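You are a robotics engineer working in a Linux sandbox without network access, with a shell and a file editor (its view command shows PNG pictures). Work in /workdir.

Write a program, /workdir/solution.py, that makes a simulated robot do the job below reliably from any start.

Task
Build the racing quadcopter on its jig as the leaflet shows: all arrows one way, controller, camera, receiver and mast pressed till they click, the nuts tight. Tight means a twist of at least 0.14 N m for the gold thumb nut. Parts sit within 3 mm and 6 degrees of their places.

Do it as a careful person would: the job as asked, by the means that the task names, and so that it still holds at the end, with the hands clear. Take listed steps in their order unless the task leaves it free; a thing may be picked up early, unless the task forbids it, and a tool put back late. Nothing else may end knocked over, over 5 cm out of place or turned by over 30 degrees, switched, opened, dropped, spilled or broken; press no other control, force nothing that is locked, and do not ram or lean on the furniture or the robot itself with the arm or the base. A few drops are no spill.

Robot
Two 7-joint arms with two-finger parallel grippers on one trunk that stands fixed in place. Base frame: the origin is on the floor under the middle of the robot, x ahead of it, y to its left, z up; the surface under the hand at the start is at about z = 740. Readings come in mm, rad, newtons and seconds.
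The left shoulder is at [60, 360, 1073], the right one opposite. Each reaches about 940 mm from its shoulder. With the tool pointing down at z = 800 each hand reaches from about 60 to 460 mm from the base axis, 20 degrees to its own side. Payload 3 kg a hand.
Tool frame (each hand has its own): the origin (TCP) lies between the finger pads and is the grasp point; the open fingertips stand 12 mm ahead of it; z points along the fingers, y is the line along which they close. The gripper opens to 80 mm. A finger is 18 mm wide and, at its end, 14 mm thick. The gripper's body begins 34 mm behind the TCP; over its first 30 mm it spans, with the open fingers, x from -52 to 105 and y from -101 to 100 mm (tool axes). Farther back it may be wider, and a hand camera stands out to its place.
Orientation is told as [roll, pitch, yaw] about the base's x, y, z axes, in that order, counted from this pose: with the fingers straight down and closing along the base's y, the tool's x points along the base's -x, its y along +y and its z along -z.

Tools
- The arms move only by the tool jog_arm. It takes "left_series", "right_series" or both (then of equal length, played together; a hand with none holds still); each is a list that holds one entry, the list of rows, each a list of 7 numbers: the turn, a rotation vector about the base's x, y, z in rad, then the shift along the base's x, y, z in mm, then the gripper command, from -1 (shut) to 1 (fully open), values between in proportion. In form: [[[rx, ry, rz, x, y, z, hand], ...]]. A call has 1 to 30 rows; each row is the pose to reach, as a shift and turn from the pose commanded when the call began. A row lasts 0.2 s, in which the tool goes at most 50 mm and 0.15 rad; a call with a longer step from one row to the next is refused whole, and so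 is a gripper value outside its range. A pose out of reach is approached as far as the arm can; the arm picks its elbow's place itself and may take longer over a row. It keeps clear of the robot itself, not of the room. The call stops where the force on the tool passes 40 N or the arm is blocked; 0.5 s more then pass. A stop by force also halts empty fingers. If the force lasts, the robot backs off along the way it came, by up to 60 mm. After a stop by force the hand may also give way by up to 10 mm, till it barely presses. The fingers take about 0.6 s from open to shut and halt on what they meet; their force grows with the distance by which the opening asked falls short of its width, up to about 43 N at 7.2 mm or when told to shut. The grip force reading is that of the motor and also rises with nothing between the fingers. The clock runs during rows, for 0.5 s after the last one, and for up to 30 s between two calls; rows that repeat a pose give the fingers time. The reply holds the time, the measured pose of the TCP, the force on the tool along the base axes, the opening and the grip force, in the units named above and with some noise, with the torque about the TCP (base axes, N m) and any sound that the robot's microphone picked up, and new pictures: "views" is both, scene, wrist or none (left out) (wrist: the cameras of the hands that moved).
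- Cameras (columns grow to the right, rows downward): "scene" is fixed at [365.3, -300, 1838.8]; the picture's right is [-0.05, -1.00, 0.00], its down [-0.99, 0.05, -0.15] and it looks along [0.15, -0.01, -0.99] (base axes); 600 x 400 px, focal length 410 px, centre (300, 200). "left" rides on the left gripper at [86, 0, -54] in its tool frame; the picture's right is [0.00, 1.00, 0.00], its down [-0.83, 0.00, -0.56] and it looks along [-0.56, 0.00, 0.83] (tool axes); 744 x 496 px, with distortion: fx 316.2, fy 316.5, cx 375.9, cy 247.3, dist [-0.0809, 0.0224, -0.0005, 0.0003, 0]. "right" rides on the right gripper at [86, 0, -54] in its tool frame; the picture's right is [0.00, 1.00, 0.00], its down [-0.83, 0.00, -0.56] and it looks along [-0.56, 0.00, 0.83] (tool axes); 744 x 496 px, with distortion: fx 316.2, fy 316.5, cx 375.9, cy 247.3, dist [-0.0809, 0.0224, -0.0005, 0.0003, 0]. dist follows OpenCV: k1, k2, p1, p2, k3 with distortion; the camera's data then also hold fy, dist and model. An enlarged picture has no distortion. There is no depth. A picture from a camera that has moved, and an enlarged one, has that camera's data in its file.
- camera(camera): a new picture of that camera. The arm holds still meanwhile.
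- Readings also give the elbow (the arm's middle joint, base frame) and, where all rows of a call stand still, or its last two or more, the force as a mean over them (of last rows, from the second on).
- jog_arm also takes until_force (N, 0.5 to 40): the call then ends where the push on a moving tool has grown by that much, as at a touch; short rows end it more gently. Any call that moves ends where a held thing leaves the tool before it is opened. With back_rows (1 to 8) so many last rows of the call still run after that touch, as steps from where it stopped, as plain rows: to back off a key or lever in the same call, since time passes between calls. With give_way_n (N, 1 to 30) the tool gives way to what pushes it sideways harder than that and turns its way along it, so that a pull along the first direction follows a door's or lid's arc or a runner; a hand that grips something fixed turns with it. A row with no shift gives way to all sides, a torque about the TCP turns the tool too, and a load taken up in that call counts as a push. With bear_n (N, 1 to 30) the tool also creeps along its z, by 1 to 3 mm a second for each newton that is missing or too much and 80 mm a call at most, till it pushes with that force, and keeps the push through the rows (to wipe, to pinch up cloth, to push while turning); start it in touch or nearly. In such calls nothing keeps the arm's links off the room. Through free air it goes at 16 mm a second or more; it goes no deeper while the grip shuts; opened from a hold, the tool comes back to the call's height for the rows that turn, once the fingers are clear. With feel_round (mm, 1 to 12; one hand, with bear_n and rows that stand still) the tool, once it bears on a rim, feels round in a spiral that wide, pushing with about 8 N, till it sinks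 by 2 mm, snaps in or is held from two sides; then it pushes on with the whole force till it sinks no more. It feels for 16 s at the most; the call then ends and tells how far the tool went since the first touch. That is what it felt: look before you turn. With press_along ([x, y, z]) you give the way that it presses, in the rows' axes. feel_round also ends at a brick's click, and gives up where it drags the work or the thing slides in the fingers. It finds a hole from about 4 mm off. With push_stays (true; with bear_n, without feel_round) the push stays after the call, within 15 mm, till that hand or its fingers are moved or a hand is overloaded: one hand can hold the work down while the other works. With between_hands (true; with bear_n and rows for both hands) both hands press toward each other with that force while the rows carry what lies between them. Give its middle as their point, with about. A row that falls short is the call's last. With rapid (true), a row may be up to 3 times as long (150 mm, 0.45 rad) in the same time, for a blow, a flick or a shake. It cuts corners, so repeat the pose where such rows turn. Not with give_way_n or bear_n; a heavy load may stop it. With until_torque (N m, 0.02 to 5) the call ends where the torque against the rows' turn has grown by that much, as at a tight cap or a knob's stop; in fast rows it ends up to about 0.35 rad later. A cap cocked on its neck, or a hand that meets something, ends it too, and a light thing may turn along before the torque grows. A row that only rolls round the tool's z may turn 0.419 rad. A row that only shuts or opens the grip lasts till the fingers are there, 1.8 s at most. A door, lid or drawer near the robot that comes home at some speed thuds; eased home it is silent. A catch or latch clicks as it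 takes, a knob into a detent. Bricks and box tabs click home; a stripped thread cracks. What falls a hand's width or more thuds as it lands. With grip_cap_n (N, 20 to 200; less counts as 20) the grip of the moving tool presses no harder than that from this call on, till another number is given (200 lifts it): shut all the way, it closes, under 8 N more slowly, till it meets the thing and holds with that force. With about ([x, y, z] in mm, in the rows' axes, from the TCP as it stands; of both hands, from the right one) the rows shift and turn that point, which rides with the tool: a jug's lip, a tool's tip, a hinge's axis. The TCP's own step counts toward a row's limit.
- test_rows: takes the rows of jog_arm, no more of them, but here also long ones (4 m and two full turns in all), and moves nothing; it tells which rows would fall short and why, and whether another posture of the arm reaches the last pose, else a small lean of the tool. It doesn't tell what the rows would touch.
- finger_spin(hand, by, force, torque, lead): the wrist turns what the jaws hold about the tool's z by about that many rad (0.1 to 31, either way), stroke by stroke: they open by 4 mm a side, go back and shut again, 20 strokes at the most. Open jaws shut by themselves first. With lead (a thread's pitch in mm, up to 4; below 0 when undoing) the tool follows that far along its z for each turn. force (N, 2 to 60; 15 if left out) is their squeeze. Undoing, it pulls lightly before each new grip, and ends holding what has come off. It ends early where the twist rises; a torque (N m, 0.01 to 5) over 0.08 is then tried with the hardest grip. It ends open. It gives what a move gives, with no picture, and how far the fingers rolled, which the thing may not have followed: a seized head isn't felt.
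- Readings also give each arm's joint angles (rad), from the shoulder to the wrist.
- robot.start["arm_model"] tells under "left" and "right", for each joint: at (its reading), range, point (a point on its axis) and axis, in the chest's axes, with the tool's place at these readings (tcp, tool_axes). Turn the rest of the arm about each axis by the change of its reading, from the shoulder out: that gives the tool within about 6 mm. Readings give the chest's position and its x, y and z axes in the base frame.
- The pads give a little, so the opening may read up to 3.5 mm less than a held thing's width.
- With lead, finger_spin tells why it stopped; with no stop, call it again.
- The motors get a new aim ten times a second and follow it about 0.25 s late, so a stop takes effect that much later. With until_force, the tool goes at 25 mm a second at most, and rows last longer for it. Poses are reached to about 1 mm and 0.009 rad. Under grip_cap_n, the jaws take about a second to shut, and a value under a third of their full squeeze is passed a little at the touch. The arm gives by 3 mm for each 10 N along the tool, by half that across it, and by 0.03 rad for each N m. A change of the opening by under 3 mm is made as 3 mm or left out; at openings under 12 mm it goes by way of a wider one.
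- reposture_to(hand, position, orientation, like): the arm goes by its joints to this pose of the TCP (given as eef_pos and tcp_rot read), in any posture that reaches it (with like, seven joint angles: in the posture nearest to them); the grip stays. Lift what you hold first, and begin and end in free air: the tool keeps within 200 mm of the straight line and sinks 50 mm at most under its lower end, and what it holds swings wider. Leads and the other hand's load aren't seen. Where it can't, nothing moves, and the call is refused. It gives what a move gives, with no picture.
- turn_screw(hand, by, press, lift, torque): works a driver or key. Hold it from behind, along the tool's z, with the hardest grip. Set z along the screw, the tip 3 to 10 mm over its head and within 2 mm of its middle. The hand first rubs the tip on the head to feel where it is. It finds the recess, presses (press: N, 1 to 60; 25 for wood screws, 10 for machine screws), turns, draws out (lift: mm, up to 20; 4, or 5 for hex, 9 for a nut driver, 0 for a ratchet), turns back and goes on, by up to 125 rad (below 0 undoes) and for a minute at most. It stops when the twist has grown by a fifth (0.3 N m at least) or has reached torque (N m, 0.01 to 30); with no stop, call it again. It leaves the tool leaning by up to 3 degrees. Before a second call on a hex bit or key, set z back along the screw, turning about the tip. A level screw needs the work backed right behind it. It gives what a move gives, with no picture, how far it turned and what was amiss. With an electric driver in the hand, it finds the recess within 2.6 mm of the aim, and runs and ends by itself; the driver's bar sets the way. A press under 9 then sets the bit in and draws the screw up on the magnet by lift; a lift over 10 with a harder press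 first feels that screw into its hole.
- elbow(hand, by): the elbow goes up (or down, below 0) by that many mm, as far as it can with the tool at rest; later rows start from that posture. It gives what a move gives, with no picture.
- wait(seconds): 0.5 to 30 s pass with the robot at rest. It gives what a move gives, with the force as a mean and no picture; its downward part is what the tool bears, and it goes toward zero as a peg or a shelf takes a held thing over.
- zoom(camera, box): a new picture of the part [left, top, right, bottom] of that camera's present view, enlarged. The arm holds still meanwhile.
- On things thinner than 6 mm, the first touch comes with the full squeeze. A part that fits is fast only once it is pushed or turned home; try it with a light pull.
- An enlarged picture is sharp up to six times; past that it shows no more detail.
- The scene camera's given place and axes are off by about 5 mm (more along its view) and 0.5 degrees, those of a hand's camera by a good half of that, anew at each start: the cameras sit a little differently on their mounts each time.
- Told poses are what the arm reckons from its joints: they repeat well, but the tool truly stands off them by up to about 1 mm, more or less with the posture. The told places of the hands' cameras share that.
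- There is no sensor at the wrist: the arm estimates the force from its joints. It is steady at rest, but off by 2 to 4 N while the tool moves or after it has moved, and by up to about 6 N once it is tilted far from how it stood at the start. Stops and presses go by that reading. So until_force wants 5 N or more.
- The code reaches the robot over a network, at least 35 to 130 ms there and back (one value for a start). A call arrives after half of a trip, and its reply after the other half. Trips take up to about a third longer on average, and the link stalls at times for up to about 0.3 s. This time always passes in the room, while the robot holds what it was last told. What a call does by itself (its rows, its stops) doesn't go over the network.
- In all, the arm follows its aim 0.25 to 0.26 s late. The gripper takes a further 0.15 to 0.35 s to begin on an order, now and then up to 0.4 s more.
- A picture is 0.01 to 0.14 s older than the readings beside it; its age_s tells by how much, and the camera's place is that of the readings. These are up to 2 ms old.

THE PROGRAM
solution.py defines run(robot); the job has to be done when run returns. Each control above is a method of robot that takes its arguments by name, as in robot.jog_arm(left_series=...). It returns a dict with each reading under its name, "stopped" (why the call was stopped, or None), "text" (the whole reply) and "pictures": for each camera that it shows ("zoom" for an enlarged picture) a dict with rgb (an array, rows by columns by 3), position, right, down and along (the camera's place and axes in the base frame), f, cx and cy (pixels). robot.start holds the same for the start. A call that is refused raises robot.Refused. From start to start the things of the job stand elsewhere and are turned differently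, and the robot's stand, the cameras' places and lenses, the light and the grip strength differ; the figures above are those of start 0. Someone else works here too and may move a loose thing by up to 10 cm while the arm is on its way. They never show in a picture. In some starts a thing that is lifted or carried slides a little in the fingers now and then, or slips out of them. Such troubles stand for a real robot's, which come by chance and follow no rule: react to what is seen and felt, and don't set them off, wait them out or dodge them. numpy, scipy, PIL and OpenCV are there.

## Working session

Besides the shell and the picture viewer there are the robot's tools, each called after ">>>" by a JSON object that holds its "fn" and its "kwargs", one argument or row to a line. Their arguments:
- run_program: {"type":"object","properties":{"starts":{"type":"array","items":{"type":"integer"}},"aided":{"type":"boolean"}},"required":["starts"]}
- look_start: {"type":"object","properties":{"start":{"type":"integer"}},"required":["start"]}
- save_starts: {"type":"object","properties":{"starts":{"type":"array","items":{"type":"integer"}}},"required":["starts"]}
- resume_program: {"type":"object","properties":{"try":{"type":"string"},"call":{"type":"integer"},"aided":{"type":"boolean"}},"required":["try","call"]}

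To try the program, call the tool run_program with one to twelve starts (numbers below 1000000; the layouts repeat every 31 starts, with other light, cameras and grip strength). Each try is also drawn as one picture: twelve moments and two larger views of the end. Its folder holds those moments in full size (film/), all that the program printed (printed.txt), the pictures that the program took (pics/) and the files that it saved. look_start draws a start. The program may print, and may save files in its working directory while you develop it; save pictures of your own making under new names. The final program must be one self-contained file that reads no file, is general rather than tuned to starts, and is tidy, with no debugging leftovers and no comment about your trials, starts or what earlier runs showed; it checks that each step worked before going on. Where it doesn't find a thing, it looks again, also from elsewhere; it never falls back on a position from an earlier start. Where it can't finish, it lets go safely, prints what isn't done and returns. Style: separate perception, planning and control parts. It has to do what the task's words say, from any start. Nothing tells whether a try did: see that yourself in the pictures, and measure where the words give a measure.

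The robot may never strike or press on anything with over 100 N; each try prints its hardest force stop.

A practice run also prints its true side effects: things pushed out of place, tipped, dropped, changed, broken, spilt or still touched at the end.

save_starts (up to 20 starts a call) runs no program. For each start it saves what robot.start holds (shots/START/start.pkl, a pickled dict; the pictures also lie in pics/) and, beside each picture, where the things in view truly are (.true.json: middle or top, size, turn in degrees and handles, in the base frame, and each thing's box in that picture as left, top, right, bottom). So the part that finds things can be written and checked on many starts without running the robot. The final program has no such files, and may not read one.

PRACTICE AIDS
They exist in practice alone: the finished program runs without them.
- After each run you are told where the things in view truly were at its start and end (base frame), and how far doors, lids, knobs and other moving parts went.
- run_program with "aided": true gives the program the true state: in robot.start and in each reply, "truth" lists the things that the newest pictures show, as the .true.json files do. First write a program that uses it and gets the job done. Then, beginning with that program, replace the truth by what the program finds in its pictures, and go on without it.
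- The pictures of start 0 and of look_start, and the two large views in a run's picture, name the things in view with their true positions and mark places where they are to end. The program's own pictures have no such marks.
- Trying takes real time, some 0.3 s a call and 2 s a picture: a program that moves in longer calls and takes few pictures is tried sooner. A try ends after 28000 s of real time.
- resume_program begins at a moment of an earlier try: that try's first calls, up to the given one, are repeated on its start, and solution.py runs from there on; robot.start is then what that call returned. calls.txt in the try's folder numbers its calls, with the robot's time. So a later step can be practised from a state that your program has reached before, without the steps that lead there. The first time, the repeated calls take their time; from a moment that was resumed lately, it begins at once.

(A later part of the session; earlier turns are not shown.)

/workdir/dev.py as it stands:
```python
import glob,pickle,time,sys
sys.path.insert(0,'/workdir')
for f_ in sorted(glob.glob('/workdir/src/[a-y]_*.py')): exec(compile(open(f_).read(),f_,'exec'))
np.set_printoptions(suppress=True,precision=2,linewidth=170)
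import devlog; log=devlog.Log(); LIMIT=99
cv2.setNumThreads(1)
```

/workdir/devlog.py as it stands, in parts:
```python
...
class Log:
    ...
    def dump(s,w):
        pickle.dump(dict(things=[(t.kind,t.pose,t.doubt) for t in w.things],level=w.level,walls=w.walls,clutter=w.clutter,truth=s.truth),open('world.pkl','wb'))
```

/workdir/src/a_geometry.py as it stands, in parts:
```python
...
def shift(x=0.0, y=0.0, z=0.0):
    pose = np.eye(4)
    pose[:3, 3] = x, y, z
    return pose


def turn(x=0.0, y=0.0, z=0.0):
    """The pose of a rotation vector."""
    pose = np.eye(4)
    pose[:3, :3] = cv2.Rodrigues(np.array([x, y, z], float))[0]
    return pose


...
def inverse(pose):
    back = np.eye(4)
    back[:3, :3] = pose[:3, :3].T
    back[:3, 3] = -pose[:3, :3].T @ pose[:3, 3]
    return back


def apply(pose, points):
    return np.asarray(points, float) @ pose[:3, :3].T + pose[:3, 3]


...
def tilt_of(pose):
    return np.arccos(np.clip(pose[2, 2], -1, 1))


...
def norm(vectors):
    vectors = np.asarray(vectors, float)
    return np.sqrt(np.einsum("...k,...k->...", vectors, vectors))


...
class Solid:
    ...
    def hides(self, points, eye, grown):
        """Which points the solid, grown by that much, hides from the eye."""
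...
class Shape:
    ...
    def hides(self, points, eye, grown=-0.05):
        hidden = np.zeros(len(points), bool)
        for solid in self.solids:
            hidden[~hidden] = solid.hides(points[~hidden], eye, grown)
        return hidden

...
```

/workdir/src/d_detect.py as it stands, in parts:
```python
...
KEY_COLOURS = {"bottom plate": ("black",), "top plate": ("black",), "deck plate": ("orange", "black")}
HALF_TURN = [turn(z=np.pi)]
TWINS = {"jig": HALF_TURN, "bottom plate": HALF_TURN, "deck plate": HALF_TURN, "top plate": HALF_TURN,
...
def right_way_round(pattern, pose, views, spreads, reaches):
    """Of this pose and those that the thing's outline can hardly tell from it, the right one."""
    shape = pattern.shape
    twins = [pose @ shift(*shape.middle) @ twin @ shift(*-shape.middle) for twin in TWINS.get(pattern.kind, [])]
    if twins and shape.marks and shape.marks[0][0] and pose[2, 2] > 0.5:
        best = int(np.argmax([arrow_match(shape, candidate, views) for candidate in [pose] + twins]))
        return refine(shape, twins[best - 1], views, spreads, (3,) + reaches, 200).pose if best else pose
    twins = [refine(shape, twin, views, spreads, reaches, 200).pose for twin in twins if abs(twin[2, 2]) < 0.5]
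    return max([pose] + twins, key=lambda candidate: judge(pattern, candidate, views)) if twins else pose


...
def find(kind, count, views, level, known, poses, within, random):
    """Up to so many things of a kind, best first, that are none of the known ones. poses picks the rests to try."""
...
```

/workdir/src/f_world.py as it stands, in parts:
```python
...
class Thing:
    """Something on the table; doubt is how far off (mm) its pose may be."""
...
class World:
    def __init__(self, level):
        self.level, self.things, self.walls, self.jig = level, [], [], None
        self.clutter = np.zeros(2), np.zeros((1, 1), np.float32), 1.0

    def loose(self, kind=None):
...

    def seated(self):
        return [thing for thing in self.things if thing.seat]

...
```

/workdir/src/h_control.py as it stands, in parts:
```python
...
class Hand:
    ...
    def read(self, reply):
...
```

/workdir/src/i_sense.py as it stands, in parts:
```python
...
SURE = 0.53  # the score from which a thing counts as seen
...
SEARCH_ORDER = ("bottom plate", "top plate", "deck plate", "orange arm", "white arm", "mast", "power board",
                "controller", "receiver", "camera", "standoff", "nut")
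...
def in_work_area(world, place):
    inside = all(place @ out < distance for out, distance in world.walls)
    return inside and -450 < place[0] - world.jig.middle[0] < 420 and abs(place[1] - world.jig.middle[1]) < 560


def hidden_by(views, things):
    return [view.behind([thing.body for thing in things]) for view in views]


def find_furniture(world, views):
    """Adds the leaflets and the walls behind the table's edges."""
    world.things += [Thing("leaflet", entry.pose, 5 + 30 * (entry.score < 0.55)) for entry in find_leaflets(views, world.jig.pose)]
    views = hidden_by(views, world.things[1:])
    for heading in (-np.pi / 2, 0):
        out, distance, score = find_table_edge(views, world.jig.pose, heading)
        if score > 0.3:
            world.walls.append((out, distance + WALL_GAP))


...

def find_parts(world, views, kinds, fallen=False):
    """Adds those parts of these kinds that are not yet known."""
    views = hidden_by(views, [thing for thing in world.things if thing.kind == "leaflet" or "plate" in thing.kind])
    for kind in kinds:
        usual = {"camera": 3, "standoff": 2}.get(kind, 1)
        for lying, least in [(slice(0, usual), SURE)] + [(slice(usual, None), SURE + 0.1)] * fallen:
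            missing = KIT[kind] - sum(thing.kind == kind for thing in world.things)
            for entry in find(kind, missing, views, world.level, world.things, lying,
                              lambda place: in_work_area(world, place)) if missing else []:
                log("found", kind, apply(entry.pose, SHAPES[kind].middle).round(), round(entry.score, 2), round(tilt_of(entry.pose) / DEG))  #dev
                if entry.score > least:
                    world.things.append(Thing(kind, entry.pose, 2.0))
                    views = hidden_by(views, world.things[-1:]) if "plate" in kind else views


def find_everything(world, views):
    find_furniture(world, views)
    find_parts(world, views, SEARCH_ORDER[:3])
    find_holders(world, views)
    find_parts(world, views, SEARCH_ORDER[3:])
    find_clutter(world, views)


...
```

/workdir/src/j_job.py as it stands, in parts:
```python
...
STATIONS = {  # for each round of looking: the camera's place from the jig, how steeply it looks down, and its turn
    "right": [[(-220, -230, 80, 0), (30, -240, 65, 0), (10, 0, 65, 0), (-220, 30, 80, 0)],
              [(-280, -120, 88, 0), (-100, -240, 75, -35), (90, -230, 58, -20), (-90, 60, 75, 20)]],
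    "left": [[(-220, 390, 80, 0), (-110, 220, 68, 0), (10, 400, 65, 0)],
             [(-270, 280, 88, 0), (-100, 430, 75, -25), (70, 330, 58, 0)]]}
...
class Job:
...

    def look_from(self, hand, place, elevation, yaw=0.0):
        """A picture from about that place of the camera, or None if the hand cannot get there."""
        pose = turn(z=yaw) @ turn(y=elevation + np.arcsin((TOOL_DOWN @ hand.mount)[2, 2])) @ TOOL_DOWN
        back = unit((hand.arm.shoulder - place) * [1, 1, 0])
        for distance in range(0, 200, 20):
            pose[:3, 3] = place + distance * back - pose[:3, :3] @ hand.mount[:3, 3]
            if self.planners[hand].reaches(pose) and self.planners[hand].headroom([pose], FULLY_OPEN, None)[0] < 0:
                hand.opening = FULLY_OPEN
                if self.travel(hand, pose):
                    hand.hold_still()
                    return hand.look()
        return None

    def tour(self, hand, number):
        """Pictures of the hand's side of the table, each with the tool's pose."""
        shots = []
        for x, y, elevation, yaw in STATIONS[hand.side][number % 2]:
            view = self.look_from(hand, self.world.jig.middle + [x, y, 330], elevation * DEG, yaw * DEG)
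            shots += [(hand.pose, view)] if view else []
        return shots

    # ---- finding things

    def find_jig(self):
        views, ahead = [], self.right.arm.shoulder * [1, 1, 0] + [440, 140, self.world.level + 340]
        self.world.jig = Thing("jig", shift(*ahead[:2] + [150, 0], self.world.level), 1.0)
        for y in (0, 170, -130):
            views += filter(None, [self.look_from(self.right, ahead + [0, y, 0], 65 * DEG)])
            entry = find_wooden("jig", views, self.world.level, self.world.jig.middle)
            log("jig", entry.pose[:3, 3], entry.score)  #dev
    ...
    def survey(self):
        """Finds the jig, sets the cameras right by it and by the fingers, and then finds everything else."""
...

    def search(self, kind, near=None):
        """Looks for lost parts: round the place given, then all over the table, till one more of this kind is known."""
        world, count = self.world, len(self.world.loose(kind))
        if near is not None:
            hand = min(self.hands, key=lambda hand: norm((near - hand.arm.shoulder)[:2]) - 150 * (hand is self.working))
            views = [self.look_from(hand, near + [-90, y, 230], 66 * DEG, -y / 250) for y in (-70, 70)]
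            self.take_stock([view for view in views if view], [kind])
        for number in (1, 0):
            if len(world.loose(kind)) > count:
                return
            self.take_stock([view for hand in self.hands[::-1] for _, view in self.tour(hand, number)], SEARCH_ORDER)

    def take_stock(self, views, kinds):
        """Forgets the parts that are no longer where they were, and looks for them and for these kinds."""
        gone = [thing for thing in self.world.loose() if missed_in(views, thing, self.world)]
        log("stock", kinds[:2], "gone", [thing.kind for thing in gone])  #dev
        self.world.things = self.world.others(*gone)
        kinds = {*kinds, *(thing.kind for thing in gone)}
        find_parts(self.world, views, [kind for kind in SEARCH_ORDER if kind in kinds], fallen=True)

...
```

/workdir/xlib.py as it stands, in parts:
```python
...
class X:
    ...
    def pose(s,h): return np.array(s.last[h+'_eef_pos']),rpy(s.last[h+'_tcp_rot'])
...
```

```bash
cd /workdir && python3 - <<'EOF'
def sub(f,a,b,c=1):
    s=open(f).read(); assert a in s,(f,a); open(f,'w').write(s.replace(a,b,c))
def between(f,a,b,new):
    s=open(f).read(); i=s.index(a); j=s.index(b,i) if b else len(s); open(f,'w').write(s[:i]+new+s[j:])
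between('src/d_detect.py','HALF_TURN =','Found =','''QUARTER_TURNS = [turn(z=k * np.pi / 2) for k in (1, 2, 3)]
TWINS = {  # the turns, in a thing's own frame, after which its outline is much the same
    "jig": [turn(z=np.pi)], "camera": [shift(z=24) @ turn(x=np.pi)],
    **dict.fromkeys(("bottom plate", "deck plate", "top plate"), [shift(5) @ turn(z=np.pi)]),
    **dict.fromkeys(("power board", "controller", "receiver"), QUARTER_TURNS)}
''')
sub('src/d_detect.py','''    twins = [pose @ shift(*shape.middle) @ twin @ shift(*-shape.middle) for twin in TWINS.get(pattern.kind, [])]
''','''    twins = [pose @ twin for twin in TWINS.get(pattern.kind, [])]
''')
sub('src/d_detect.py','for twin in twins if abs(twin[2, 2]) < 0.5]','for twin in twins if abs(twin - pose)[2, 2:].max() < 3\n             and abs(twin - pose)[2, 2] < 0.5]')
sub('src/d_detect.py','''for twin in twins if abs(twin - pose)[2, 2:].max() < 3
             and abs(twin - pose)[2, 2] < 0.5]''','''for twin in twins if abs(twin - pose)[2, 2] < 0.5]''')
between('src/i_sense.py','def find_parts','def find_everything','''def find_parts(world, views, kinds, fallen=False):
    """Adds those parts of these kinds that are not yet known, and notes where doubtful ones lie."""
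    views = hidden_by(views, [thing for thing in world.things if thing.kind == "leaflet" or "plate" in thing.kind])
    for kind in kinds:
        usual = {"camera": 3, "standoff": 2}.get(kind, 1)
        for lying, least in [(slice(0, usual), SURE)] * 2 + [(slice(usual, None), SURE + 0.1)] * fallen:
            for entry in find(kind, world.missing(kind), views, world.level, world.things, lying,
                              lambda place: in_work_area(world, place), world.random) if world.missing(kind) else []:
                log("found", kind, apply(entry.pose, SHAPES[kind].middle).round(), round(entry.score, 2), round(tilt_of(entry.pose) / DEG))  #dev
                if entry.score > least:
                    world.things.append(Thing(kind, entry.pose, 2.0))
                    views = hidden_by(views, world.things[-1:]) if "plate" in kind else views
                elif entry.score > 0.3:
                    world.hints.append(entry)


''')
sub('src/i_sense.py','5 + 30 * (entry.score < 0.55)','2 + 30 * (entry.score < 0.55)')
sub('src/f_world.py','''        self.level, self.things, self.walls, self.jig = level, [], [], None
''','''        self.level, self.things, self.walls, self.jig = level, [], [], None
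        self.hints, self.random = [], np.random.default_rng(0)
''')
sub('src/f_world.py','''    def seated(self):''','''    def missing(self, kind):
        return KIT[kind] - sum(thing.kind == kind for thing in self.things)

    def seated(self):''')
between('src/j_job.py','    def tour(','    # ---- finding','''    def look_at(self, place, count=2):
        """Up to so many pictures of a place on the table, from different sides."""
        views, bearings = [], []
        tall = [thing for thing in self.world.things if thing.high[2] > place[2] + 35]
        for hand in sorted(self.hands, key=lambda hand: norm((place - hand.arm.shoulder)[:2]) - 150 * (hand is self.working)):
            ahead = np.arctan2(*(place - hand.arm.shoulder)[1::-1])
            for elevation, aside in itertools.product((68, 56, 44), (-20, 20, 0, -50, 50)):
                bearing = ahead + aside * DEG
                eye = place - apply(turn(z=bearing) @ turn(y=elevation * DEG), (250, 0, 0))
                hidden = any(thing.shape.hides(apply(inverse(thing.pose), [place + 15 * UP]), apply(inverse(thing.pose), eye), 8)[0]
                             for thing in tall if norm((thing.middle - place)[:2]) > thing.shape.radius / 2)
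                if len(views) < count and not hidden and all(abs(bearing - other) > 0.3 for other in bearings):
                    view = self.look_from(hand, eye, elevation * DEG, bearing, 0)
                    views, bearings = (views + [view], bearings + [bearing]) if view else (views, bearings)
            if views:
                break
        return views

    def tour(self, hand, number):
        """Pictures of the hand's side of the table, each with the tool's pose."""
        shots = []
        for x, y, elevation, yaw in STATIONS[hand.side][number % 2]:
            view = self.look_from(hand, self.world.jig.middle + [x, y, 330], elevation * DEG, yaw * DEG)
            shots += [(hand.pose, view)] if view else []
        return shots

''')
sub('src/j_job.py','''    def look_from(self, hand, place, elevation, yaw=0.0):
        """A picture from about that place of the camera, or None if the hand cannot get there."""''','''    def look_from(self, hand, place, elevation, yaw=0.0, leeway=180):
        """A picture from that place of the camera, or from so much nearer; None if the hand cannot get there."""''')
sub('src/j_job.py','for distance in range(0, 200, 20):','for distance in range(0, leeway + 1, 20):')
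between('src/j_job.py','    def search(','    def take_stock','''    def search(self, kind, near=None):
        """Looks for a part until one more of its kind is known: round the place given, at doubtful finds, all over."""
        world, missing = self.world, self.world.missing(kind)
        if near is not None:
            self.take_stock(self.look_at(near), [kind])
        for number in (1, 0, None):
            for _ in range(3):
                hint = max((hint for hint in world.hints if hint.kind == kind), key=lambda hint: hint.score, default=None)
                if hint and world.missing(kind) >= missing:
                    place = apply(hint.pose, SHAPES[kind].middle)
                    self.take_stock(self.look_at(place), [kind])
                    world.hints = [other for other in world.hints if norm(other.pose[:3, 3] - hint.pose[:3, 3]) > 40]
            if world.missing(kind) < missing or number is None:
                return
            self.take_stock([view for hand in self.hands[::-1] for _, view in self.tour(hand, number)], SEARCH_ORDER)

''')
EOF
cat > solution.py <<'EOF'
exec(open('/workdir/dev.py').read())
log.say=log
def run(robot):
    job=Job(robot); job.survey(); w=job.world
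    m=dict(KIT-Counter(t.kind for t in w.things))
    for k in m: job.search(k)
    log.dump(w)
    print([round(d-o@w.jig.pose[:3,3]) for o,d in w.walls],m,dict(KIT-Counter(t.kind for t in w.things)))
EOF
```

```text
(no output)
```

>>> {"fn": "run_program", "kwargs": {
  "starts": [51,52,53,54,55,56,57,58,59,60,61,42],
  "aided": true
}}

```text
start 51: the program ran to its end; ended at 42 s after 33 calls; force stops 0; side effects: none; picture: runs/017_start51/film.png
truly, at the start (base frame, mm): bottom plate middle [860.0, -11.0, 766.0], turned 93.0 degrees; orange motor arm middle [454.0, -269.0, 757.0], turned 98.0 degrees; orange motor arm middle [358.0, -442.0, 757.0], turned 119.0 degrees; white motor arm middle [520.0, -542.0, 757.0], turned -78.0 degrees; white motor arm middle [764.0, -545.0, 757.0], turned 82.0 degrees; grey deck plate middle [514.0, -18.0, 763.0], turned 92.0 degrees; blue power board middle [816.0, -665.0, 744.0], turned 86.0 degrees; purple standoff middle [700.0, 36.0, 755.0], turned 55.0 degrees; purple standoff middle [685.0, -243.0, 761.0], turned -87.0 degrees; purple standoff middle [789.0, 101.0, 755.0], turned 107.0 degrees; top plate middle [680.0, -114.0, 761.0], turned -47.0 degrees; red flight controller middle [582.0, -671.0, 745.0], turned 80.0 degrees; yellow nose camera middle [701.0, -571.0, 749.0], turned 149.0 degrees; green tail receiver middle [446.0, -404.0, 748.0], turned -46.0 degrees; white compass mast middle [750.0, 23.0, 762.0], turned -99.0 degrees; gold thumb nut middle [875.0, -670.0, 746.0], turned 71.0 degrees
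truly, at the end (base frame, mm): bottom plate middle [860.0, -11.0, 766.0], turned 93.0 degrees; orange motor arm middle [454.0, -269.0, 757.0], turned 98.0 degrees; orange motor arm middle [358.0, -442.0, 757.0], turned 119.0 degrees; white motor arm middle [520.0, -542.0, 757.0], turned -78.0 degrees; white motor arm middle [764.0, -545.0, 757.0], turned 82.0 degrees; grey deck plate middle [514.0, -18.0, 763.0], turned 92.0 degrees; blue power board middle [816.0, -665.0, 744.0], turned 86.0 degrees; purple standoff middle [700.0, 36.0, 755.0], turned 55.0 degrees; purple standoff middle [347.0, -22.0, 755.0], turned 136.0 degrees; purple standoff middle [685.0, -243.0, 761.0], turned -87.0 degrees; purple standoff middle [789.0, 101.0, 755.0], turned 107.0 degrees; top plate middle [680.0, -114.0, 761.0], turned -47.0 degrees; red flight controller middle [582.0, -671.0, 745.0], turned 80.0 degrees; yellow nose camera middle [701.0, -571.0, 749.0], turned 149.0 degrees; green tail receiver middle [446.0, -404.0, 748.0], turned -46.0 degrees; white compass mast middle [750.0, 23.0, 762.0], turned -99.0 degrees
[433, 399] {} {}

start 52: the program ran to its end; ended at 53 s after 37 calls; force stops 0; side effects: none; picture: runs/017_start52/film.png
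truly, at the start (base frame, mm): bottom plate middle [693.0, 16.0, 781.0], turned -89.0 degrees; orange motor arm middle [743.0, -479.0, 757.0], turned -10.0 degrees; orange motor arm middle [500.0, -216.0, 757.0], turned 114.0 degrees; white motor arm middle [731.0, -397.0, 757.0], turned -21.0 degrees; white motor arm middle [464.0, -382.0, 757.0], turned -30.0 degrees; grey deck plate middle [383.0, -36.0, 751.0], turned 19.0 degrees; blue power board middle [914.0, -546.0, 744.0], turned -62.0 degrees; purple standoff middle [784.0, -17.0, 755.0], turned 115.0 degrees; purple standoff middle [696.0, 128.0, 755.0], turned -66.0 degrees; purple standoff middle [641.0, -122.0, 761.0], turned 20.0 degrees; purple standoff middle [386.0, 46.0, 755.0], turned 102.0 degrees; top plate middle [716.0, -210.0, 752.0], turned 96.0 degrees; red flight controller middle [659.0, -568.0, 745.0], turned -74.0 degrees; yellow nose camera middle [564.0, -486.0, 749.0], turned 71.0 degrees; green tail receiver middle [487.0, -583.0, 748.0], turned -106.0 degrees; white compass mast middle [798.0, 148.0, 762.0], turned 150.0 degrees
truly, at the end (base frame, mm): bottom plate middle [693.0, 16.0, 781.0], turned -89.0 degrees; orange motor arm middle [743.0, -479.0, 757.0], turned -10.0 degrees; orange motor arm middle [500.0, -216.0, 757.0], turned 114.0 degrees; white motor arm middle [731.0, -397.0, 757.0], turned -21.0 degrees; white motor arm middle [464.0, -382.0, 757.0], turned -30.0 degrees; grey deck plate middle [383.0, -36.0, 751.0], turned 19.0 degrees; blue power board middle [914.0, -546.0, 744.0], turned -62.0 degrees; purple standoff middle [784.0, -17.0, 755.0], turned 115.0 degrees; purple standoff middle [696.0, 128.0, 755.0], turned -66.0 degrees; purple standoff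 middle [641.0, -122.0, 761.0], turned 20.0 degrees; purple standoff middle [386.0, 46.0, 755.0], turned 102.0 degrees; top plate middle [716.0, -210.0, 752.0], turned 96.0 degrees; red flight controller middle [659.0, -568.0, 745.0], turned -74.0 degrees; yellow nose camera middle [564.0, -486.0, 749.0], turned 71.0 degrees; green tail receiver middle [487.0, -583.0, 748.0], turned -106.0 degrees; white compass mast middle [798.0, 148.0, 762.0], turned 150.0 degrees
[431, 401] {'top plate': 1} {}

start 53: the program ran to its end; ended at 37 s after 32 calls; force stops 0; side effects: none; picture: runs/017_start53/film.png
truly, at the start (base frame, mm): bottom plate middle [768.0, -43.0, 781.0], turned -94.0 degrees; orange motor arm middle [691.0, -517.0, 757.0], turned -83.0 degrees; orange motor arm middle [489.0, -187.0, 757.0], turned 59.0 degrees; white motor arm middle [635.0, -500.0, 757.0], turned -90.0 degrees; white motor arm middle [770.0, -501.0, 757.0], turned -103.0 degrees; grey deck plate middle [550.0, -25.0, 762.0], turned 34.0 degrees; blue power board middle [897.0, -565.0, 744.0], turned -120.0 degrees; purple standoff middle [656.0, -337.0, 761.0], turned -50.0 degrees; purple standoff middle [819.0, 63.0, 755.0], turned 5.0 degrees; purple standoff middle [688.0, 117.0, 761.0], turned 129.0 degrees; purple standoff middle [774.0, 71.0, 755.0], turned 52.0 degrees; top plate middle [673.0, -36.0, 761.0], turned -94.0 degrees; red flight controller middle [427.0, -623.0, 745.0], turned 110.0 degrees; yellow nose camera middle [483.0, -418.0, 749.0], turned -87.0 degrees; green tail receiver middle [877.0, -642.0, 748.0], turned -149.0 degrees; white compass mast middle [876.0, -9.0, 762.0], turned 5.0 degrees
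truly, at the end (base frame, mm): bottom plate middle [768.0, -43.0, 781.0], turned -94.0 degrees; orange motor arm middle [691.0, -517.0, 757.0], turned -83.0 degrees; orange motor arm middle [489.0, -187.0, 757.0], turned 59.0 degrees; white motor arm middle [635.0, -500.0, 757.0], turned -90.0 degrees; white motor arm middle [770.0, -501.0, 757.0], turned -103.0 degrees; grey deck plate middle [550.0, -25.0, 762.0], turned 34.0 degrees; blue power board middle [897.0, -565.0, 744.0], turned -120.0 degrees; purple standoff middle [656.0, -337.0, 761.0], turned -50.0 degrees; purple standoff middle [819.0, 63.0, 755.0], turned 5.0 degrees; purple standoff middle [688.0, 117.0, 761.0], turned 129.0 degrees; purple standoff middle [774.0, 71.0, 755.0], turned 52.0 degrees; top plate middle [673.0, -36.0, 761.0], turned -94.0 degrees; red flight controller middle [427.0, -623.0, 745.0], turned 110.0 degrees; yellow nose camera middle [483.0, -418.0, 749.0], turned -87.0 degrees; green tail receiver middle [877.0, -642.0, 748.0], turned -149.0 degrees; white compass mast middle [876.0, -9.0, 762.0], turned 5.0 degrees
[433, 401] {} {}

start 54: the program ran to its end; ended at 34 s after 31 calls; force stops 0; side effects: none; picture: runs/017_start54/film.png
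truly, at the start (base frame, mm): bottom plate middle [740.0, -10.0, 781.0], turned -101.0 degrees; orange motor arm middle [637.0, -468.0, 757.0], turned -92.0 degrees; orange motor arm middle [472.0, -205.0, 757.0], turned 73.0 degrees; white motor arm middle [576.0, -439.0, 757.0], turned 93.0 degrees; white motor arm middle [747.0, -434.0, 757.0], turned 75.0 degrees; grey deck plate middle [432.0, 7.0, 751.0], turned -2.0 degrees; blue power board middle [713.0, -571.0, 744.0], turned -169.0 degrees; purple standoff middle [472.0, 92.0, 755.0], turned -118.0 degrees; purple standoff middle [888.0, 74.0, 755.0], turned 168.0 degrees; purple standoff middle [760.0, 192.0, 755.0], turned -102.0 degrees; purple standoff middle [750.0, 146.0, 755.0], turned 13.0 degrees; top plate middle [646.0, 7.0, 761.0], turned -101.0 degrees; red flight controller middle [490.0, -325.0, 745.0], turned 128.0 degrees; yellow nose camera middle [918.0, -471.0, 749.0], turned 30.0 degrees; green tail receiver middle [324.0, -475.0, 748.0], turned -96.0 degrees; white compass mast middle [834.0, 156.0, 762.0], turned 98.0 degrees
truly, at the end (base frame, mm): bottom plate middle [740.0, -10.0, 781.0], turned -101.0 degrees; orange motor arm middle [637.0, -468.0, 757.0], turned -92.0 degrees; orange motor arm middle [472.0, -205.0, 757.0], turned 73.0 degrees; white motor arm middle [576.0, -439.0, 757.0], turned 93.0 degrees; white motor arm middle [747.0, -434.0, 757.0], turned 75.0 degrees; grey deck plate middle [432.0, 7.0, 751.0], turned -2.0 degrees; blue power board middle [713.0, -571.0, 744.0], turned -169.0 degrees; purple standoff middle [472.0, 92.0, 755.0], turned -118.0 degrees; purple standoff middle [888.0, 74.0, 755.0], turned 168.0 degrees; purple standoff middle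 [760.0, 192.0, 755.0], turned -102.0 degrees; purple standoff middle [750.0, 146.0, 755.0], turned 13.0 degrees; top plate middle [646.0, 7.0, 761.0], turned -101.0 degrees; red flight controller middle [490.0, -325.0, 745.0], turned 128.0 degrees; yellow nose camera middle [918.0, -471.0, 749.0], turned 30.0 degrees; green tail receiver middle [324.0, -475.0, 748.0], turned -96.0 degrees; white compass mast middle [834.0, 156.0, 762.0], turned 98.0 degrees
[433, 401] {} {}

start 55: the program ran to its end; ended at 36 s after 31 calls; force stops 0; side effects: none; picture: runs/017_start55/film.png
truly, at the start (base frame, mm): bottom plate middle [864.0, 155.0, 769.0], turned 180.0 degrees; orange motor arm middle [840.0, -187.0, 757.0], turned 97.0 degrees; orange motor arm middle [565.0, -529.0, 757.0], turned 161.0 degrees; white motor arm middle [415.0, -263.0, 757.0], turned 5.0 degrees; white motor arm middle [724.0, -421.0, 757.0], turned -81.0 degrees; grey deck plate middle [605.0, 68.0, 766.0], turned -90.0 degrees; blue power board middle [828.0, -404.0, 744.0], turned -19.0 degrees; purple standoff middle [510.0, 133.0, 755.0], turned -66.0 degrees; purple standoff middle [503.0, -116.0, 755.0], turned 13.0 degrees; purple standoff middle [685.0, 244.0, 755.0], turned 174.0 degrees; purple standoff middle [799.0, -18.0, 755.0], turned 122.0 degrees; top plate middle [707.0, 46.0, 761.0], turned -67.0 degrees; red flight controller middle [464.0, -391.0, 745.0], turned 82.0 degrees; yellow nose camera middle [929.0, -491.0, 749.0], turned 24.0 degrees; green tail receiver middle [788.0, -469.0, 748.0], turned 37.0 degrees; white compass mast middle [872.0, 78.0, 762.0], turned 70.0 degrees
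truly, at the end (base frame, mm): bottom plate middle [864.0, 155.0, 769.0], turned 180.0 degrees; orange motor arm middle [840.0, -187.0, 757.0], turned 97.0 degrees; orange motor arm middle [565.0, -529.0, 757.0], turned 161.0 degrees; white motor arm middle [415.0, -263.0, 757.0], turned 5.0 degrees; white motor arm middle [724.0, -421.0, 757.0], turned -81.0 degrees; grey deck plate middle [605.0, 68.0, 766.0], turned -90.0 degrees; blue power board middle [828.0, -404.0, 744.0], turned -19.0 degrees; purple standoff middle [510.0, 133.0, 755.0], turned -66.0 degrees; purple standoff middle [503.0, -116.0, 755.0], turned 13.0 degrees; purple standoff middle [685.0, 244.0, 755.0], turned 174.0 degrees; purple standoff middle [799.0, -18.0, 755.0], turned 122.0 degrees; top plate middle [707.0, 46.0, 761.0], turned -67.0 degrees; red flight controller middle [464.0, -391.0, 745.0], turned 82.0 degrees; yellow nose camera middle [929.0, -491.0, 749.0], turned 24.0 degrees; white compass mast middle [872.0, 78.0, 762.0], turned 70.0 degrees; gold thumb nut middle [558.0, -305.0, 746.0], turned 110.0 degrees
[433, 401] {} {}

start 56: the program ran to its end; ended at 40 s after 31 calls; force stops 0; side effects: none; picture: runs/017_start56/film.png
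truly, at the start (base frame, mm): bottom plate middle [846.0, 239.0, 766.0], turned 82.0 degrees; orange motor arm middle [450.0, -192.0, 757.0], turned 148.0 degrees; orange motor arm middle [443.0, -330.0, 757.0], turned 14.0 degrees; white motor arm middle [734.0, -398.0, 757.0], turned -178.0 degrees; white motor arm middle [904.0, -450.0, 757.0], turned -142.0 degrees; grey deck plate middle [755.0, 95.0, 766.0], turned -89.0 degrees; blue power board middle [639.0, -319.0, 744.0], turned -139.0 degrees; purple standoff middle [482.0, 269.0, 755.0], turned 180.0 degrees; purple standoff middle [448.0, 161.0, 755.0], turned -108.0 degrees; purple standoff middle [622.0, -142.0, 761.0], turned -88.0 degrees; purple standoff middle [684.0, -162.0, 761.0], turned 58.0 degrees; top plate middle [563.0, 178.0, 761.0], turned -113.0 degrees; red flight controller middle [619.0, -403.0, 745.0], turned 111.0 degrees; yellow nose camera middle [549.0, -318.0, 749.0], turned -137.0 degrees; green tail receiver middle [560.0, -505.0, 748.0], turned -37.0 degrees; white compass mast middle [753.0, 252.0, 762.0], turned 91.0 degrees
truly, at the end (base frame, mm): bottom plate middle [846.0, 239.0, 766.0], turned 82.0 degrees; orange motor arm middle [450.0, -192.0, 757.0], turned 148.0 degrees; orange motor arm middle [443.0, -330.0, 757.0], turned 14.0 degrees; white motor arm middle [734.0, -398.0, 757.0], turned -178.0 degrees; white motor arm middle [904.0, -450.0, 757.0], turned -142.0 degrees; grey deck plate middle [755.0, 95.0, 766.0], turned -89.0 degrees; blue power board middle [639.0, -319.0, 744.0], turned -139.0 degrees; purple standoff middle [482.0, 269.0, 755.0], turned 180.0 degrees; purple standoff middle [448.0, 161.0, 755.0], turned -108.0 degrees; purple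 standoff middle [622.0, -142.0, 761.0], turned -88.0 degrees; purple standoff middle [684.0, -162.0, 761.0], turned 58.0 degrees; top plate middle [563.0, 178.0, 761.0], turned -113.0 degrees; red flight controller middle [619.0, -403.0, 745.0], turned 111.0 degrees; yellow nose camera middle [549.0, -318.0, 749.0], turned -137.0 degrees; green tail receiver middle [560.0, -505.0, 748.0], turned -37.0 degrees; white compass mast middle [753.0, 252.0, 762.0], turned 91.0 degrees
[433, 401] {} {}

start 57: the program ran to its end; ended at 37 s after 34 calls; force stops 0; side effects: none; picture: runs/017_start57/film.png
truly, at the start (base frame, mm): bottom plate middle [848.0, 252.0, 766.0], turned -98.0 degrees; orange motor arm middle [626.0, -339.0, 757.0], turned -101.0 degrees; orange motor arm middle [404.0, -291.0, 757.0], turned -24.0 degrees; white motor arm middle [450.0, -152.0, 757.0], turned 152.0 degrees; white motor arm middle [783.0, -194.0, 757.0], turned 95.0 degrees; grey deck plate middle [514.0, 16.0, 759.0], turned -139.0 degrees; blue power board middle [823.0, -427.0, 744.0], turned -156.0 degrees; purple standoff middle [375.0, 198.0, 755.0], turned -28.0 degrees; purple standoff middle [759.0, 245.0, 755.0], turned -56.0 degrees; purple standoff middle [518.0, 223.0, 761.0], turned -161.0 degrees; purple standoff middle [764.0, 16.0, 755.0], turned -119.0 degrees; top plate middle [659.0, 113.0, 761.0], turned -92.0 degrees; red flight controller middle [476.0, -401.0, 745.0], turned 123.0 degrees; yellow nose camera middle [671.0, -501.0, 749.0], turned 46.0 degrees; green tail receiver middle [723.0, -303.0, 748.0], turned 29.0 degrees; white compass mast middle [685.0, 281.0, 762.0], turned 34.0 degrees
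truly, at the end (base frame, mm): bottom plate middle [848.0, 252.0, 766.0], turned -98.0 degrees; orange motor arm middle [626.0, -339.0, 757.0], turned -101.0 degrees; orange motor arm middle [404.0, -291.0, 757.0], turned -24.0 degrees; white motor arm middle [450.0, -152.0, 757.0], turned 152.0 degrees; white motor arm middle [783.0, -194.0, 757.0], turned 95.0 degrees; grey deck plate middle [514.0, 16.0, 759.0], turned -139.0 degrees; blue power board middle [823.0, -427.0, 744.0], turned -156.0 degrees; purple standoff middle [375.0, 198.0, 755.0], turned -28.0 degrees; purple standoff middle [759.0, 245.0, 755.0], turned -56.0 degrees; purple standoff middle [518.0, 223.0, 761.0], turned -161.0 degrees; purple standoff middle [764.0, 16.0, 755.0], turned -119.0 degrees; top plate middle [659.0, 113.0, 761.0], turned -92.0 degrees; red flight controller middle [476.0, -401.0, 745.0], turned 123.0 degrees; yellow nose camera middle [671.0, -501.0, 749.0], turned 46.0 degrees; green tail receiver middle [723.0, -303.0, 748.0], turned 29.0 degrees; white compass mast middle [685.0, 281.0, 762.0], turned 34.0 degrees
[433, 401] {} {}

start 58: the program ran to its end; ended at 37 s after 31 calls; force stops 0; side effects: none; picture: runs/017_start58/film.png
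truly, at the start (base frame, mm): bottom plate middle [624.0, 41.0, 779.0], turned -171.0 degrees; orange motor arm middle [426.0, -328.0, 757.0], turned -41.0 degrees; orange motor arm middle [449.0, -440.0, 757.0], turned 13.0 degrees; white motor arm middle [604.0, -442.0, 757.0], turned -174.0 degrees; white motor arm middle [737.0, -432.0, 757.0], turned -110.0 degrees; grey deck plate middle [488.0, -147.0, 755.0], turned 26.0 degrees; blue power board middle [868.0, -535.0, 744.0], turned 33.0 degrees; purple standoff middle [788.0, 202.0, 755.0], turned 3.0 degrees; purple standoff middle [499.0, -43.0, 755.0], turned 145.0 degrees; purple standoff middle [642.0, 234.0, 755.0], turned -163.0 degrees; purple standoff middle [839.0, 193.0, 755.0], turned 112.0 degrees; top plate middle [471.0, 80.0, 746.0], turned 93.0 degrees; red flight controller middle [579.0, -346.0, 745.0], turned 169.0 degrees; yellow nose camera middle [466.0, -543.0, 749.0], turned -122.0 degrees; green tail receiver middle [587.0, -502.0, 748.0], turned 123.0 degrees; white compass mast middle [856.0, 81.0, 762.0], turned -79.0 degrees
truly, at the end (base frame, mm): bottom plate middle [624.0, 41.0, 779.0], turned -171.0 degrees; orange motor arm middle [426.0, -328.0, 757.0], turned -41.0 degrees; orange motor arm middle [449.0, -440.0, 757.0], turned 13.0 degrees; white motor arm middle [604.0, -442.0, 757.0], turned -174.0 degrees; white motor arm middle [737.0, -432.0, 757.0], turned -110.0 degrees; grey deck plate middle [488.0, -147.0, 755.0], turned 26.0 degrees; blue power board middle [868.0, -535.0, 744.0], turned 33.0 degrees; purple standoff middle [788.0, 202.0, 755.0], turned 3.0 degrees; purple standoff middle [499.0, -43.0, 755.0], turned 145.0 degrees; purple standoff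 middle [642.0, 234.0, 755.0], turned -163.0 degrees; purple standoff middle [839.0, 193.0, 755.0], turned 112.0 degrees; top plate middle [471.0, 80.0, 746.0], turned 93.0 degrees; red flight controller middle [579.0, -346.0, 745.0], turned 169.0 degrees; yellow nose camera middle [466.0, -543.0, 749.0], turned -122.0 degrees; green tail receiver middle [587.0, -502.0, 748.0], turned 123.0 degrees; white compass mast middle [856.0, 81.0, 762.0], turned -79.0 degrees
[433, 409] {} {}

start 59: the program ran to its end; ended at 34 s after 32 calls; force stops 0; side effects: none; picture: runs/017_start59/film.png
truly, at the start (base frame, mm): bottom plate middle [745.0, 118.0, 781.0], turned -90.0 degrees; orange motor arm middle [645.0, -350.0, 757.0], turned -90.0 degrees; orange motor arm middle [474.0, -167.0, 757.0], turned -32.0 degrees; white motor arm middle [589.0, -374.0, 757.0], turned -94.0 degrees; white motor arm middle [733.0, -345.0, 757.0], turned -90.0 degrees; grey deck plate middle [504.0, 239.0, 761.0], turned -144.0 degrees; blue power board middle [845.0, -473.0, 744.0], turned 167.0 degrees; purple standoff middle [469.0, -97.0, 755.0], turned 5.0 degrees; purple standoff middle [404.0, 57.0, 755.0], turned -35.0 degrees; purple standoff middle [716.0, -103.0, 761.0], turned -101.0 degrees; purple standoff middle [778.0, -82.0, 755.0], turned -100.0 degrees; top plate middle [650.0, 118.0, 761.0], turned -90.0 degrees; red flight controller middle [396.0, -275.0, 745.0], turned -24.0 degrees; yellow nose camera middle [392.0, -476.0, 749.0], turned -161.0 degrees; green tail receiver middle [486.0, -398.0, 748.0], turned -145.0 degrees; white compass mast middle [847.0, 221.0, 762.0], turned -177.0 degrees
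truly, at the end (base frame, mm): bottom plate middle [745.0, 118.0, 781.0], turned -90.0 degrees; orange motor arm middle [645.0, -350.0, 757.0], turned -90.0 degrees; orange motor arm middle [474.0, -167.0, 757.0], turned -32.0 degrees; white motor arm middle [589.0, -374.0, 757.0], turned -94.0 degrees; white motor arm middle [733.0, -345.0, 757.0], turned -90.0 degrees; grey deck plate middle [504.0, 239.0, 761.0], turned -144.0 degrees; blue power board middle [845.0, -473.0, 744.0], turned 167.0 degrees; purple standoff middle [469.0, -97.0, 755.0], turned 5.0 degrees; purple standoff middle [404.0, 57.0, 755.0], turned -35.0 degrees; purple standoff middle [716.0, -103.0, 761.0], turned -101.0 degrees; purple standoff middle [778.0, -82.0, 755.0], turned -100.0 degrees; top plate middle [650.0, 118.0, 761.0], turned -90.0 degrees; red flight controller middle [396.0, -275.0, 745.0], turned -24.0 degrees; yellow nose camera middle [392.0, -476.0, 749.0], turned -161.0 degrees; green tail receiver middle [486.0, -398.0, 748.0], turned -145.0 degrees; white compass mast middle [847.0, 221.0, 762.0], turned -177.0 degrees
[433, 399] {} {}

start 60: the program ran to its end; ended at 36 s after 31 calls; force stops 0; side effects: none; picture: runs/017_start60/film.png
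truly, at the start (base frame, mm): bottom plate middle [688.0, 160.0, 776.0], turned 164.0 degrees; orange motor arm middle [429.0, -143.0, 757.0], turned 17.0 degrees; orange motor arm middle [405.0, -241.0, 757.0], turned 24.0 degrees; white motor arm middle [630.0, -386.0, 757.0], turned -91.0 degrees; white motor arm middle [750.0, -340.0, 757.0], turned -91.0 degrees; grey deck plate middle [462.0, 29.0, 751.0], turned -57.0 degrees; blue power board middle [713.0, -475.0, 744.0], turned -16.0 degrees; purple standoff middle [888.0, 138.0, 755.0], turned 174.0 degrees; purple standoff middle [462.0, -82.0, 755.0], turned -58.0 degrees; purple standoff middle [847.0, 133.0, 755.0], turned -29.0 degrees; purple standoff middle [690.0, -88.0, 761.0], turned -144.0 degrees; top plate middle [343.0, 239.0, 749.0], turned 5.0 degrees; red flight controller middle [504.0, -339.0, 745.0], turned 146.0 degrees; yellow nose camera middle [543.0, -276.0, 749.0], turned 26.0 degrees; green tail receiver middle [649.0, -281.0, 748.0], turned -144.0 degrees; white compass mast middle [692.0, 242.0, 762.0], turned -104.0 degrees
truly, at the end (base frame, mm): bottom plate middle [688.0, 160.0, 776.0], turned 164.0 degrees; orange motor arm middle [429.0, -143.0, 757.0], turned 17.0 degrees; orange motor arm middle [405.0, -241.0, 757.0], turned 24.0 degrees; white motor arm middle [630.0, -386.0, 757.0], turned -91.0 degrees; white motor arm middle [750.0, -340.0, 757.0], turned -91.0 degrees; grey deck plate middle [462.0, 29.0, 751.0], turned -57.0 degrees; blue power board middle [713.0, -475.0, 744.0], turned -16.0 degrees; purple standoff middle [888.0, 138.0, 755.0], turned 174.0 degrees; purple standoff middle [462.0, -82.0, 755.0], turned -58.0 degrees; purple standoff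 middle [847.0, 133.0, 755.0], turned -29.0 degrees; purple standoff middle [690.0, -88.0, 761.0], turned -144.0 degrees; top plate middle [343.0, 239.0, 749.0], turned 5.0 degrees; red flight controller middle [504.0, -339.0, 745.0], turned 146.0 degrees; yellow nose camera middle [543.0, -276.0, 749.0], turned 26.0 degrees; white compass mast middle [692.0, 242.0, 762.0], turned -104.0 degrees; gold thumb nut middle [905.0, -425.0, 746.0], turned -80.0 degrees
[433, 401] {} {}

start 61: the program ran to its end; ended at 39 s after 32 calls; force stops 0; side effects: none; picture: runs/017_start61/film.png
truly, at the start (base frame, mm): bottom plate middle [671.0, 251.0, 775.0], turned -1.0 degrees; orange motor arm middle [652.0, -341.0, 757.0], turned -86.0 degrees; orange motor arm middle [444.0, -275.0, 757.0], turned 95.0 degrees; white motor arm middle [544.0, -322.0, 757.0], turned -65.0 degrees; white motor arm middle [722.0, -330.0, 757.0], turned -85.0 degrees; grey deck plate middle [451.0, -80.0, 751.0], turned 127.0 degrees; blue power board middle [655.0, -460.0, 744.0], turned 20.0 degrees; purple standoff middle [822.0, 154.0, 755.0], turned 109.0 degrees; purple standoff middle [908.0, 144.0, 755.0], turned -2.0 degrees; purple standoff middle [596.0, -24.0, 761.0], turned 144.0 degrees; purple standoff middle [459.0, 36.0, 755.0], turned -176.0 degrees; top plate middle [614.0, 111.0, 758.0], turned -172.0 degrees; red flight controller middle [556.0, -440.0, 745.0], turned 64.0 degrees; yellow nose camera middle [366.0, -354.0, 749.0], turned 48.0 degrees; green tail receiver middle [449.0, -469.0, 748.0], turned -28.0 degrees; white compass mast middle [799.0, 210.0, 762.0], turned 63.0 degrees
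truly, at the end (base frame, mm): bottom plate middle [671.0, 251.0, 775.0], turned -1.0 degrees; orange motor arm middle [652.0, -341.0, 757.0], turned -86.0 degrees; orange motor arm middle [444.0, -275.0, 757.0], turned 95.0 degrees; white motor arm middle [544.0, -322.0, 757.0], turned -65.0 degrees; white motor arm middle [722.0, -330.0, 757.0], turned -85.0 degrees; grey deck plate middle [451.0, -80.0, 751.0], turned 127.0 degrees; blue power board middle [655.0, -460.0, 744.0], turned 20.0 degrees; purple standoff middle [822.0, 154.0, 755.0], turned 109.0 degrees; purple standoff middle [908.0, 144.0, 755.0], turned -2.0 degrees; purple standoff middle [596.0, -24.0, 761.0], turned 144.0 degrees; purple standoff middle [459.0, 36.0, 755.0], turned -176.0 degrees; top plate middle [614.0, 111.0, 758.0], turned -172.0 degrees; red flight controller middle [556.0, -440.0, 745.0], turned 64.0 degrees; yellow nose camera middle [366.0, -354.0, 749.0], turned 48.0 degrees; green tail receiver middle [449.0, -469.0, 748.0], turned -28.0 degrees; white compass mast middle [799.0, 210.0, 762.0], turned 63.0 degrees
[433, 401] {} {}

start 42: the program ran to its end; ended at 52 s after 34 calls; force stops 0; side effects: none; picture: runs/017_start42/film.png
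truly, at the start (base frame, mm): bottom plate middle [736.0, 104.0, 776.0], turned 149.0 degrees; orange motor arm middle [641.0, -455.0, 757.0], turned -90.0 degrees; orange motor arm middle [505.0, -461.0, 757.0], turned 86.0 degrees; white motor arm middle [566.0, -477.0, 757.0], turned -96.0 degrees; white motor arm middle [702.0, -482.0, 757.0], turned -100.0 degrees; grey deck plate middle [457.0, -164.0, 751.0], turned 49.0 degrees; blue power board middle [934.0, -501.0, 744.0], turned -161.0 degrees; purple standoff middle [588.0, -176.0, 761.0], turned 81.0 degrees; purple standoff middle [380.0, 172.0, 755.0], turned 61.0 degrees; purple standoff middle [431.0, 59.0, 755.0], turned -149.0 degrees; purple standoff middle [802.0, 191.0, 755.0], turned 105.0 degrees; top plate middle [508.0, 53.0, 756.0], turned 91.0 degrees; red flight controller middle [870.0, -581.0, 745.0], turned 120.0 degrees; yellow nose camera middle [482.0, -298.0, 749.0], turned 130.0 degrees; green tail receiver middle [366.0, -302.0, 748.0], turned 30.0 degrees; white compass mast middle [865.0, 66.0, 762.0], turned 1.0 degrees
truly, at the end (base frame, mm): bottom plate middle [736.0, 104.0, 776.0], turned 149.0 degrees; orange motor arm middle [641.0, -455.0, 757.0], turned -90.0 degrees; orange motor arm middle [505.0, -461.0, 757.0], turned 86.0 degrees; white motor arm middle [566.0, -477.0, 757.0], turned -96.0 degrees; white motor arm middle [702.0, -482.0, 757.0], turned -100.0 degrees; grey deck plate middle [457.0, -164.0, 751.0], turned 49.0 degrees; blue power board middle [934.0, -501.0, 744.0], turned -161.0 degrees; purple standoff middle [588.0, -176.0, 761.0], turned 81.0 degrees; purple standoff middle [380.0, 172.0, 755.0], turned 61.0 degrees; purple standoff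 middle [431.0, 59.0, 755.0], turned -149.0 degrees; purple standoff middle [802.0, 191.0, 755.0], turned 105.0 degrees; top plate middle [508.0, 53.0, 756.0], turned 91.0 degrees; red flight controller middle [870.0, -581.0, 745.0], turned 120.0 degrees; yellow nose camera middle [482.0, -298.0, 749.0], turned 130.0 degrees; green tail receiver middle [366.0, -302.0, 748.0], turned 30.0 degrees; white compass mast middle [865.0, 66.0, 762.0], turned 1.0 degrees
[433, 403] {'power board': 1} {}
```

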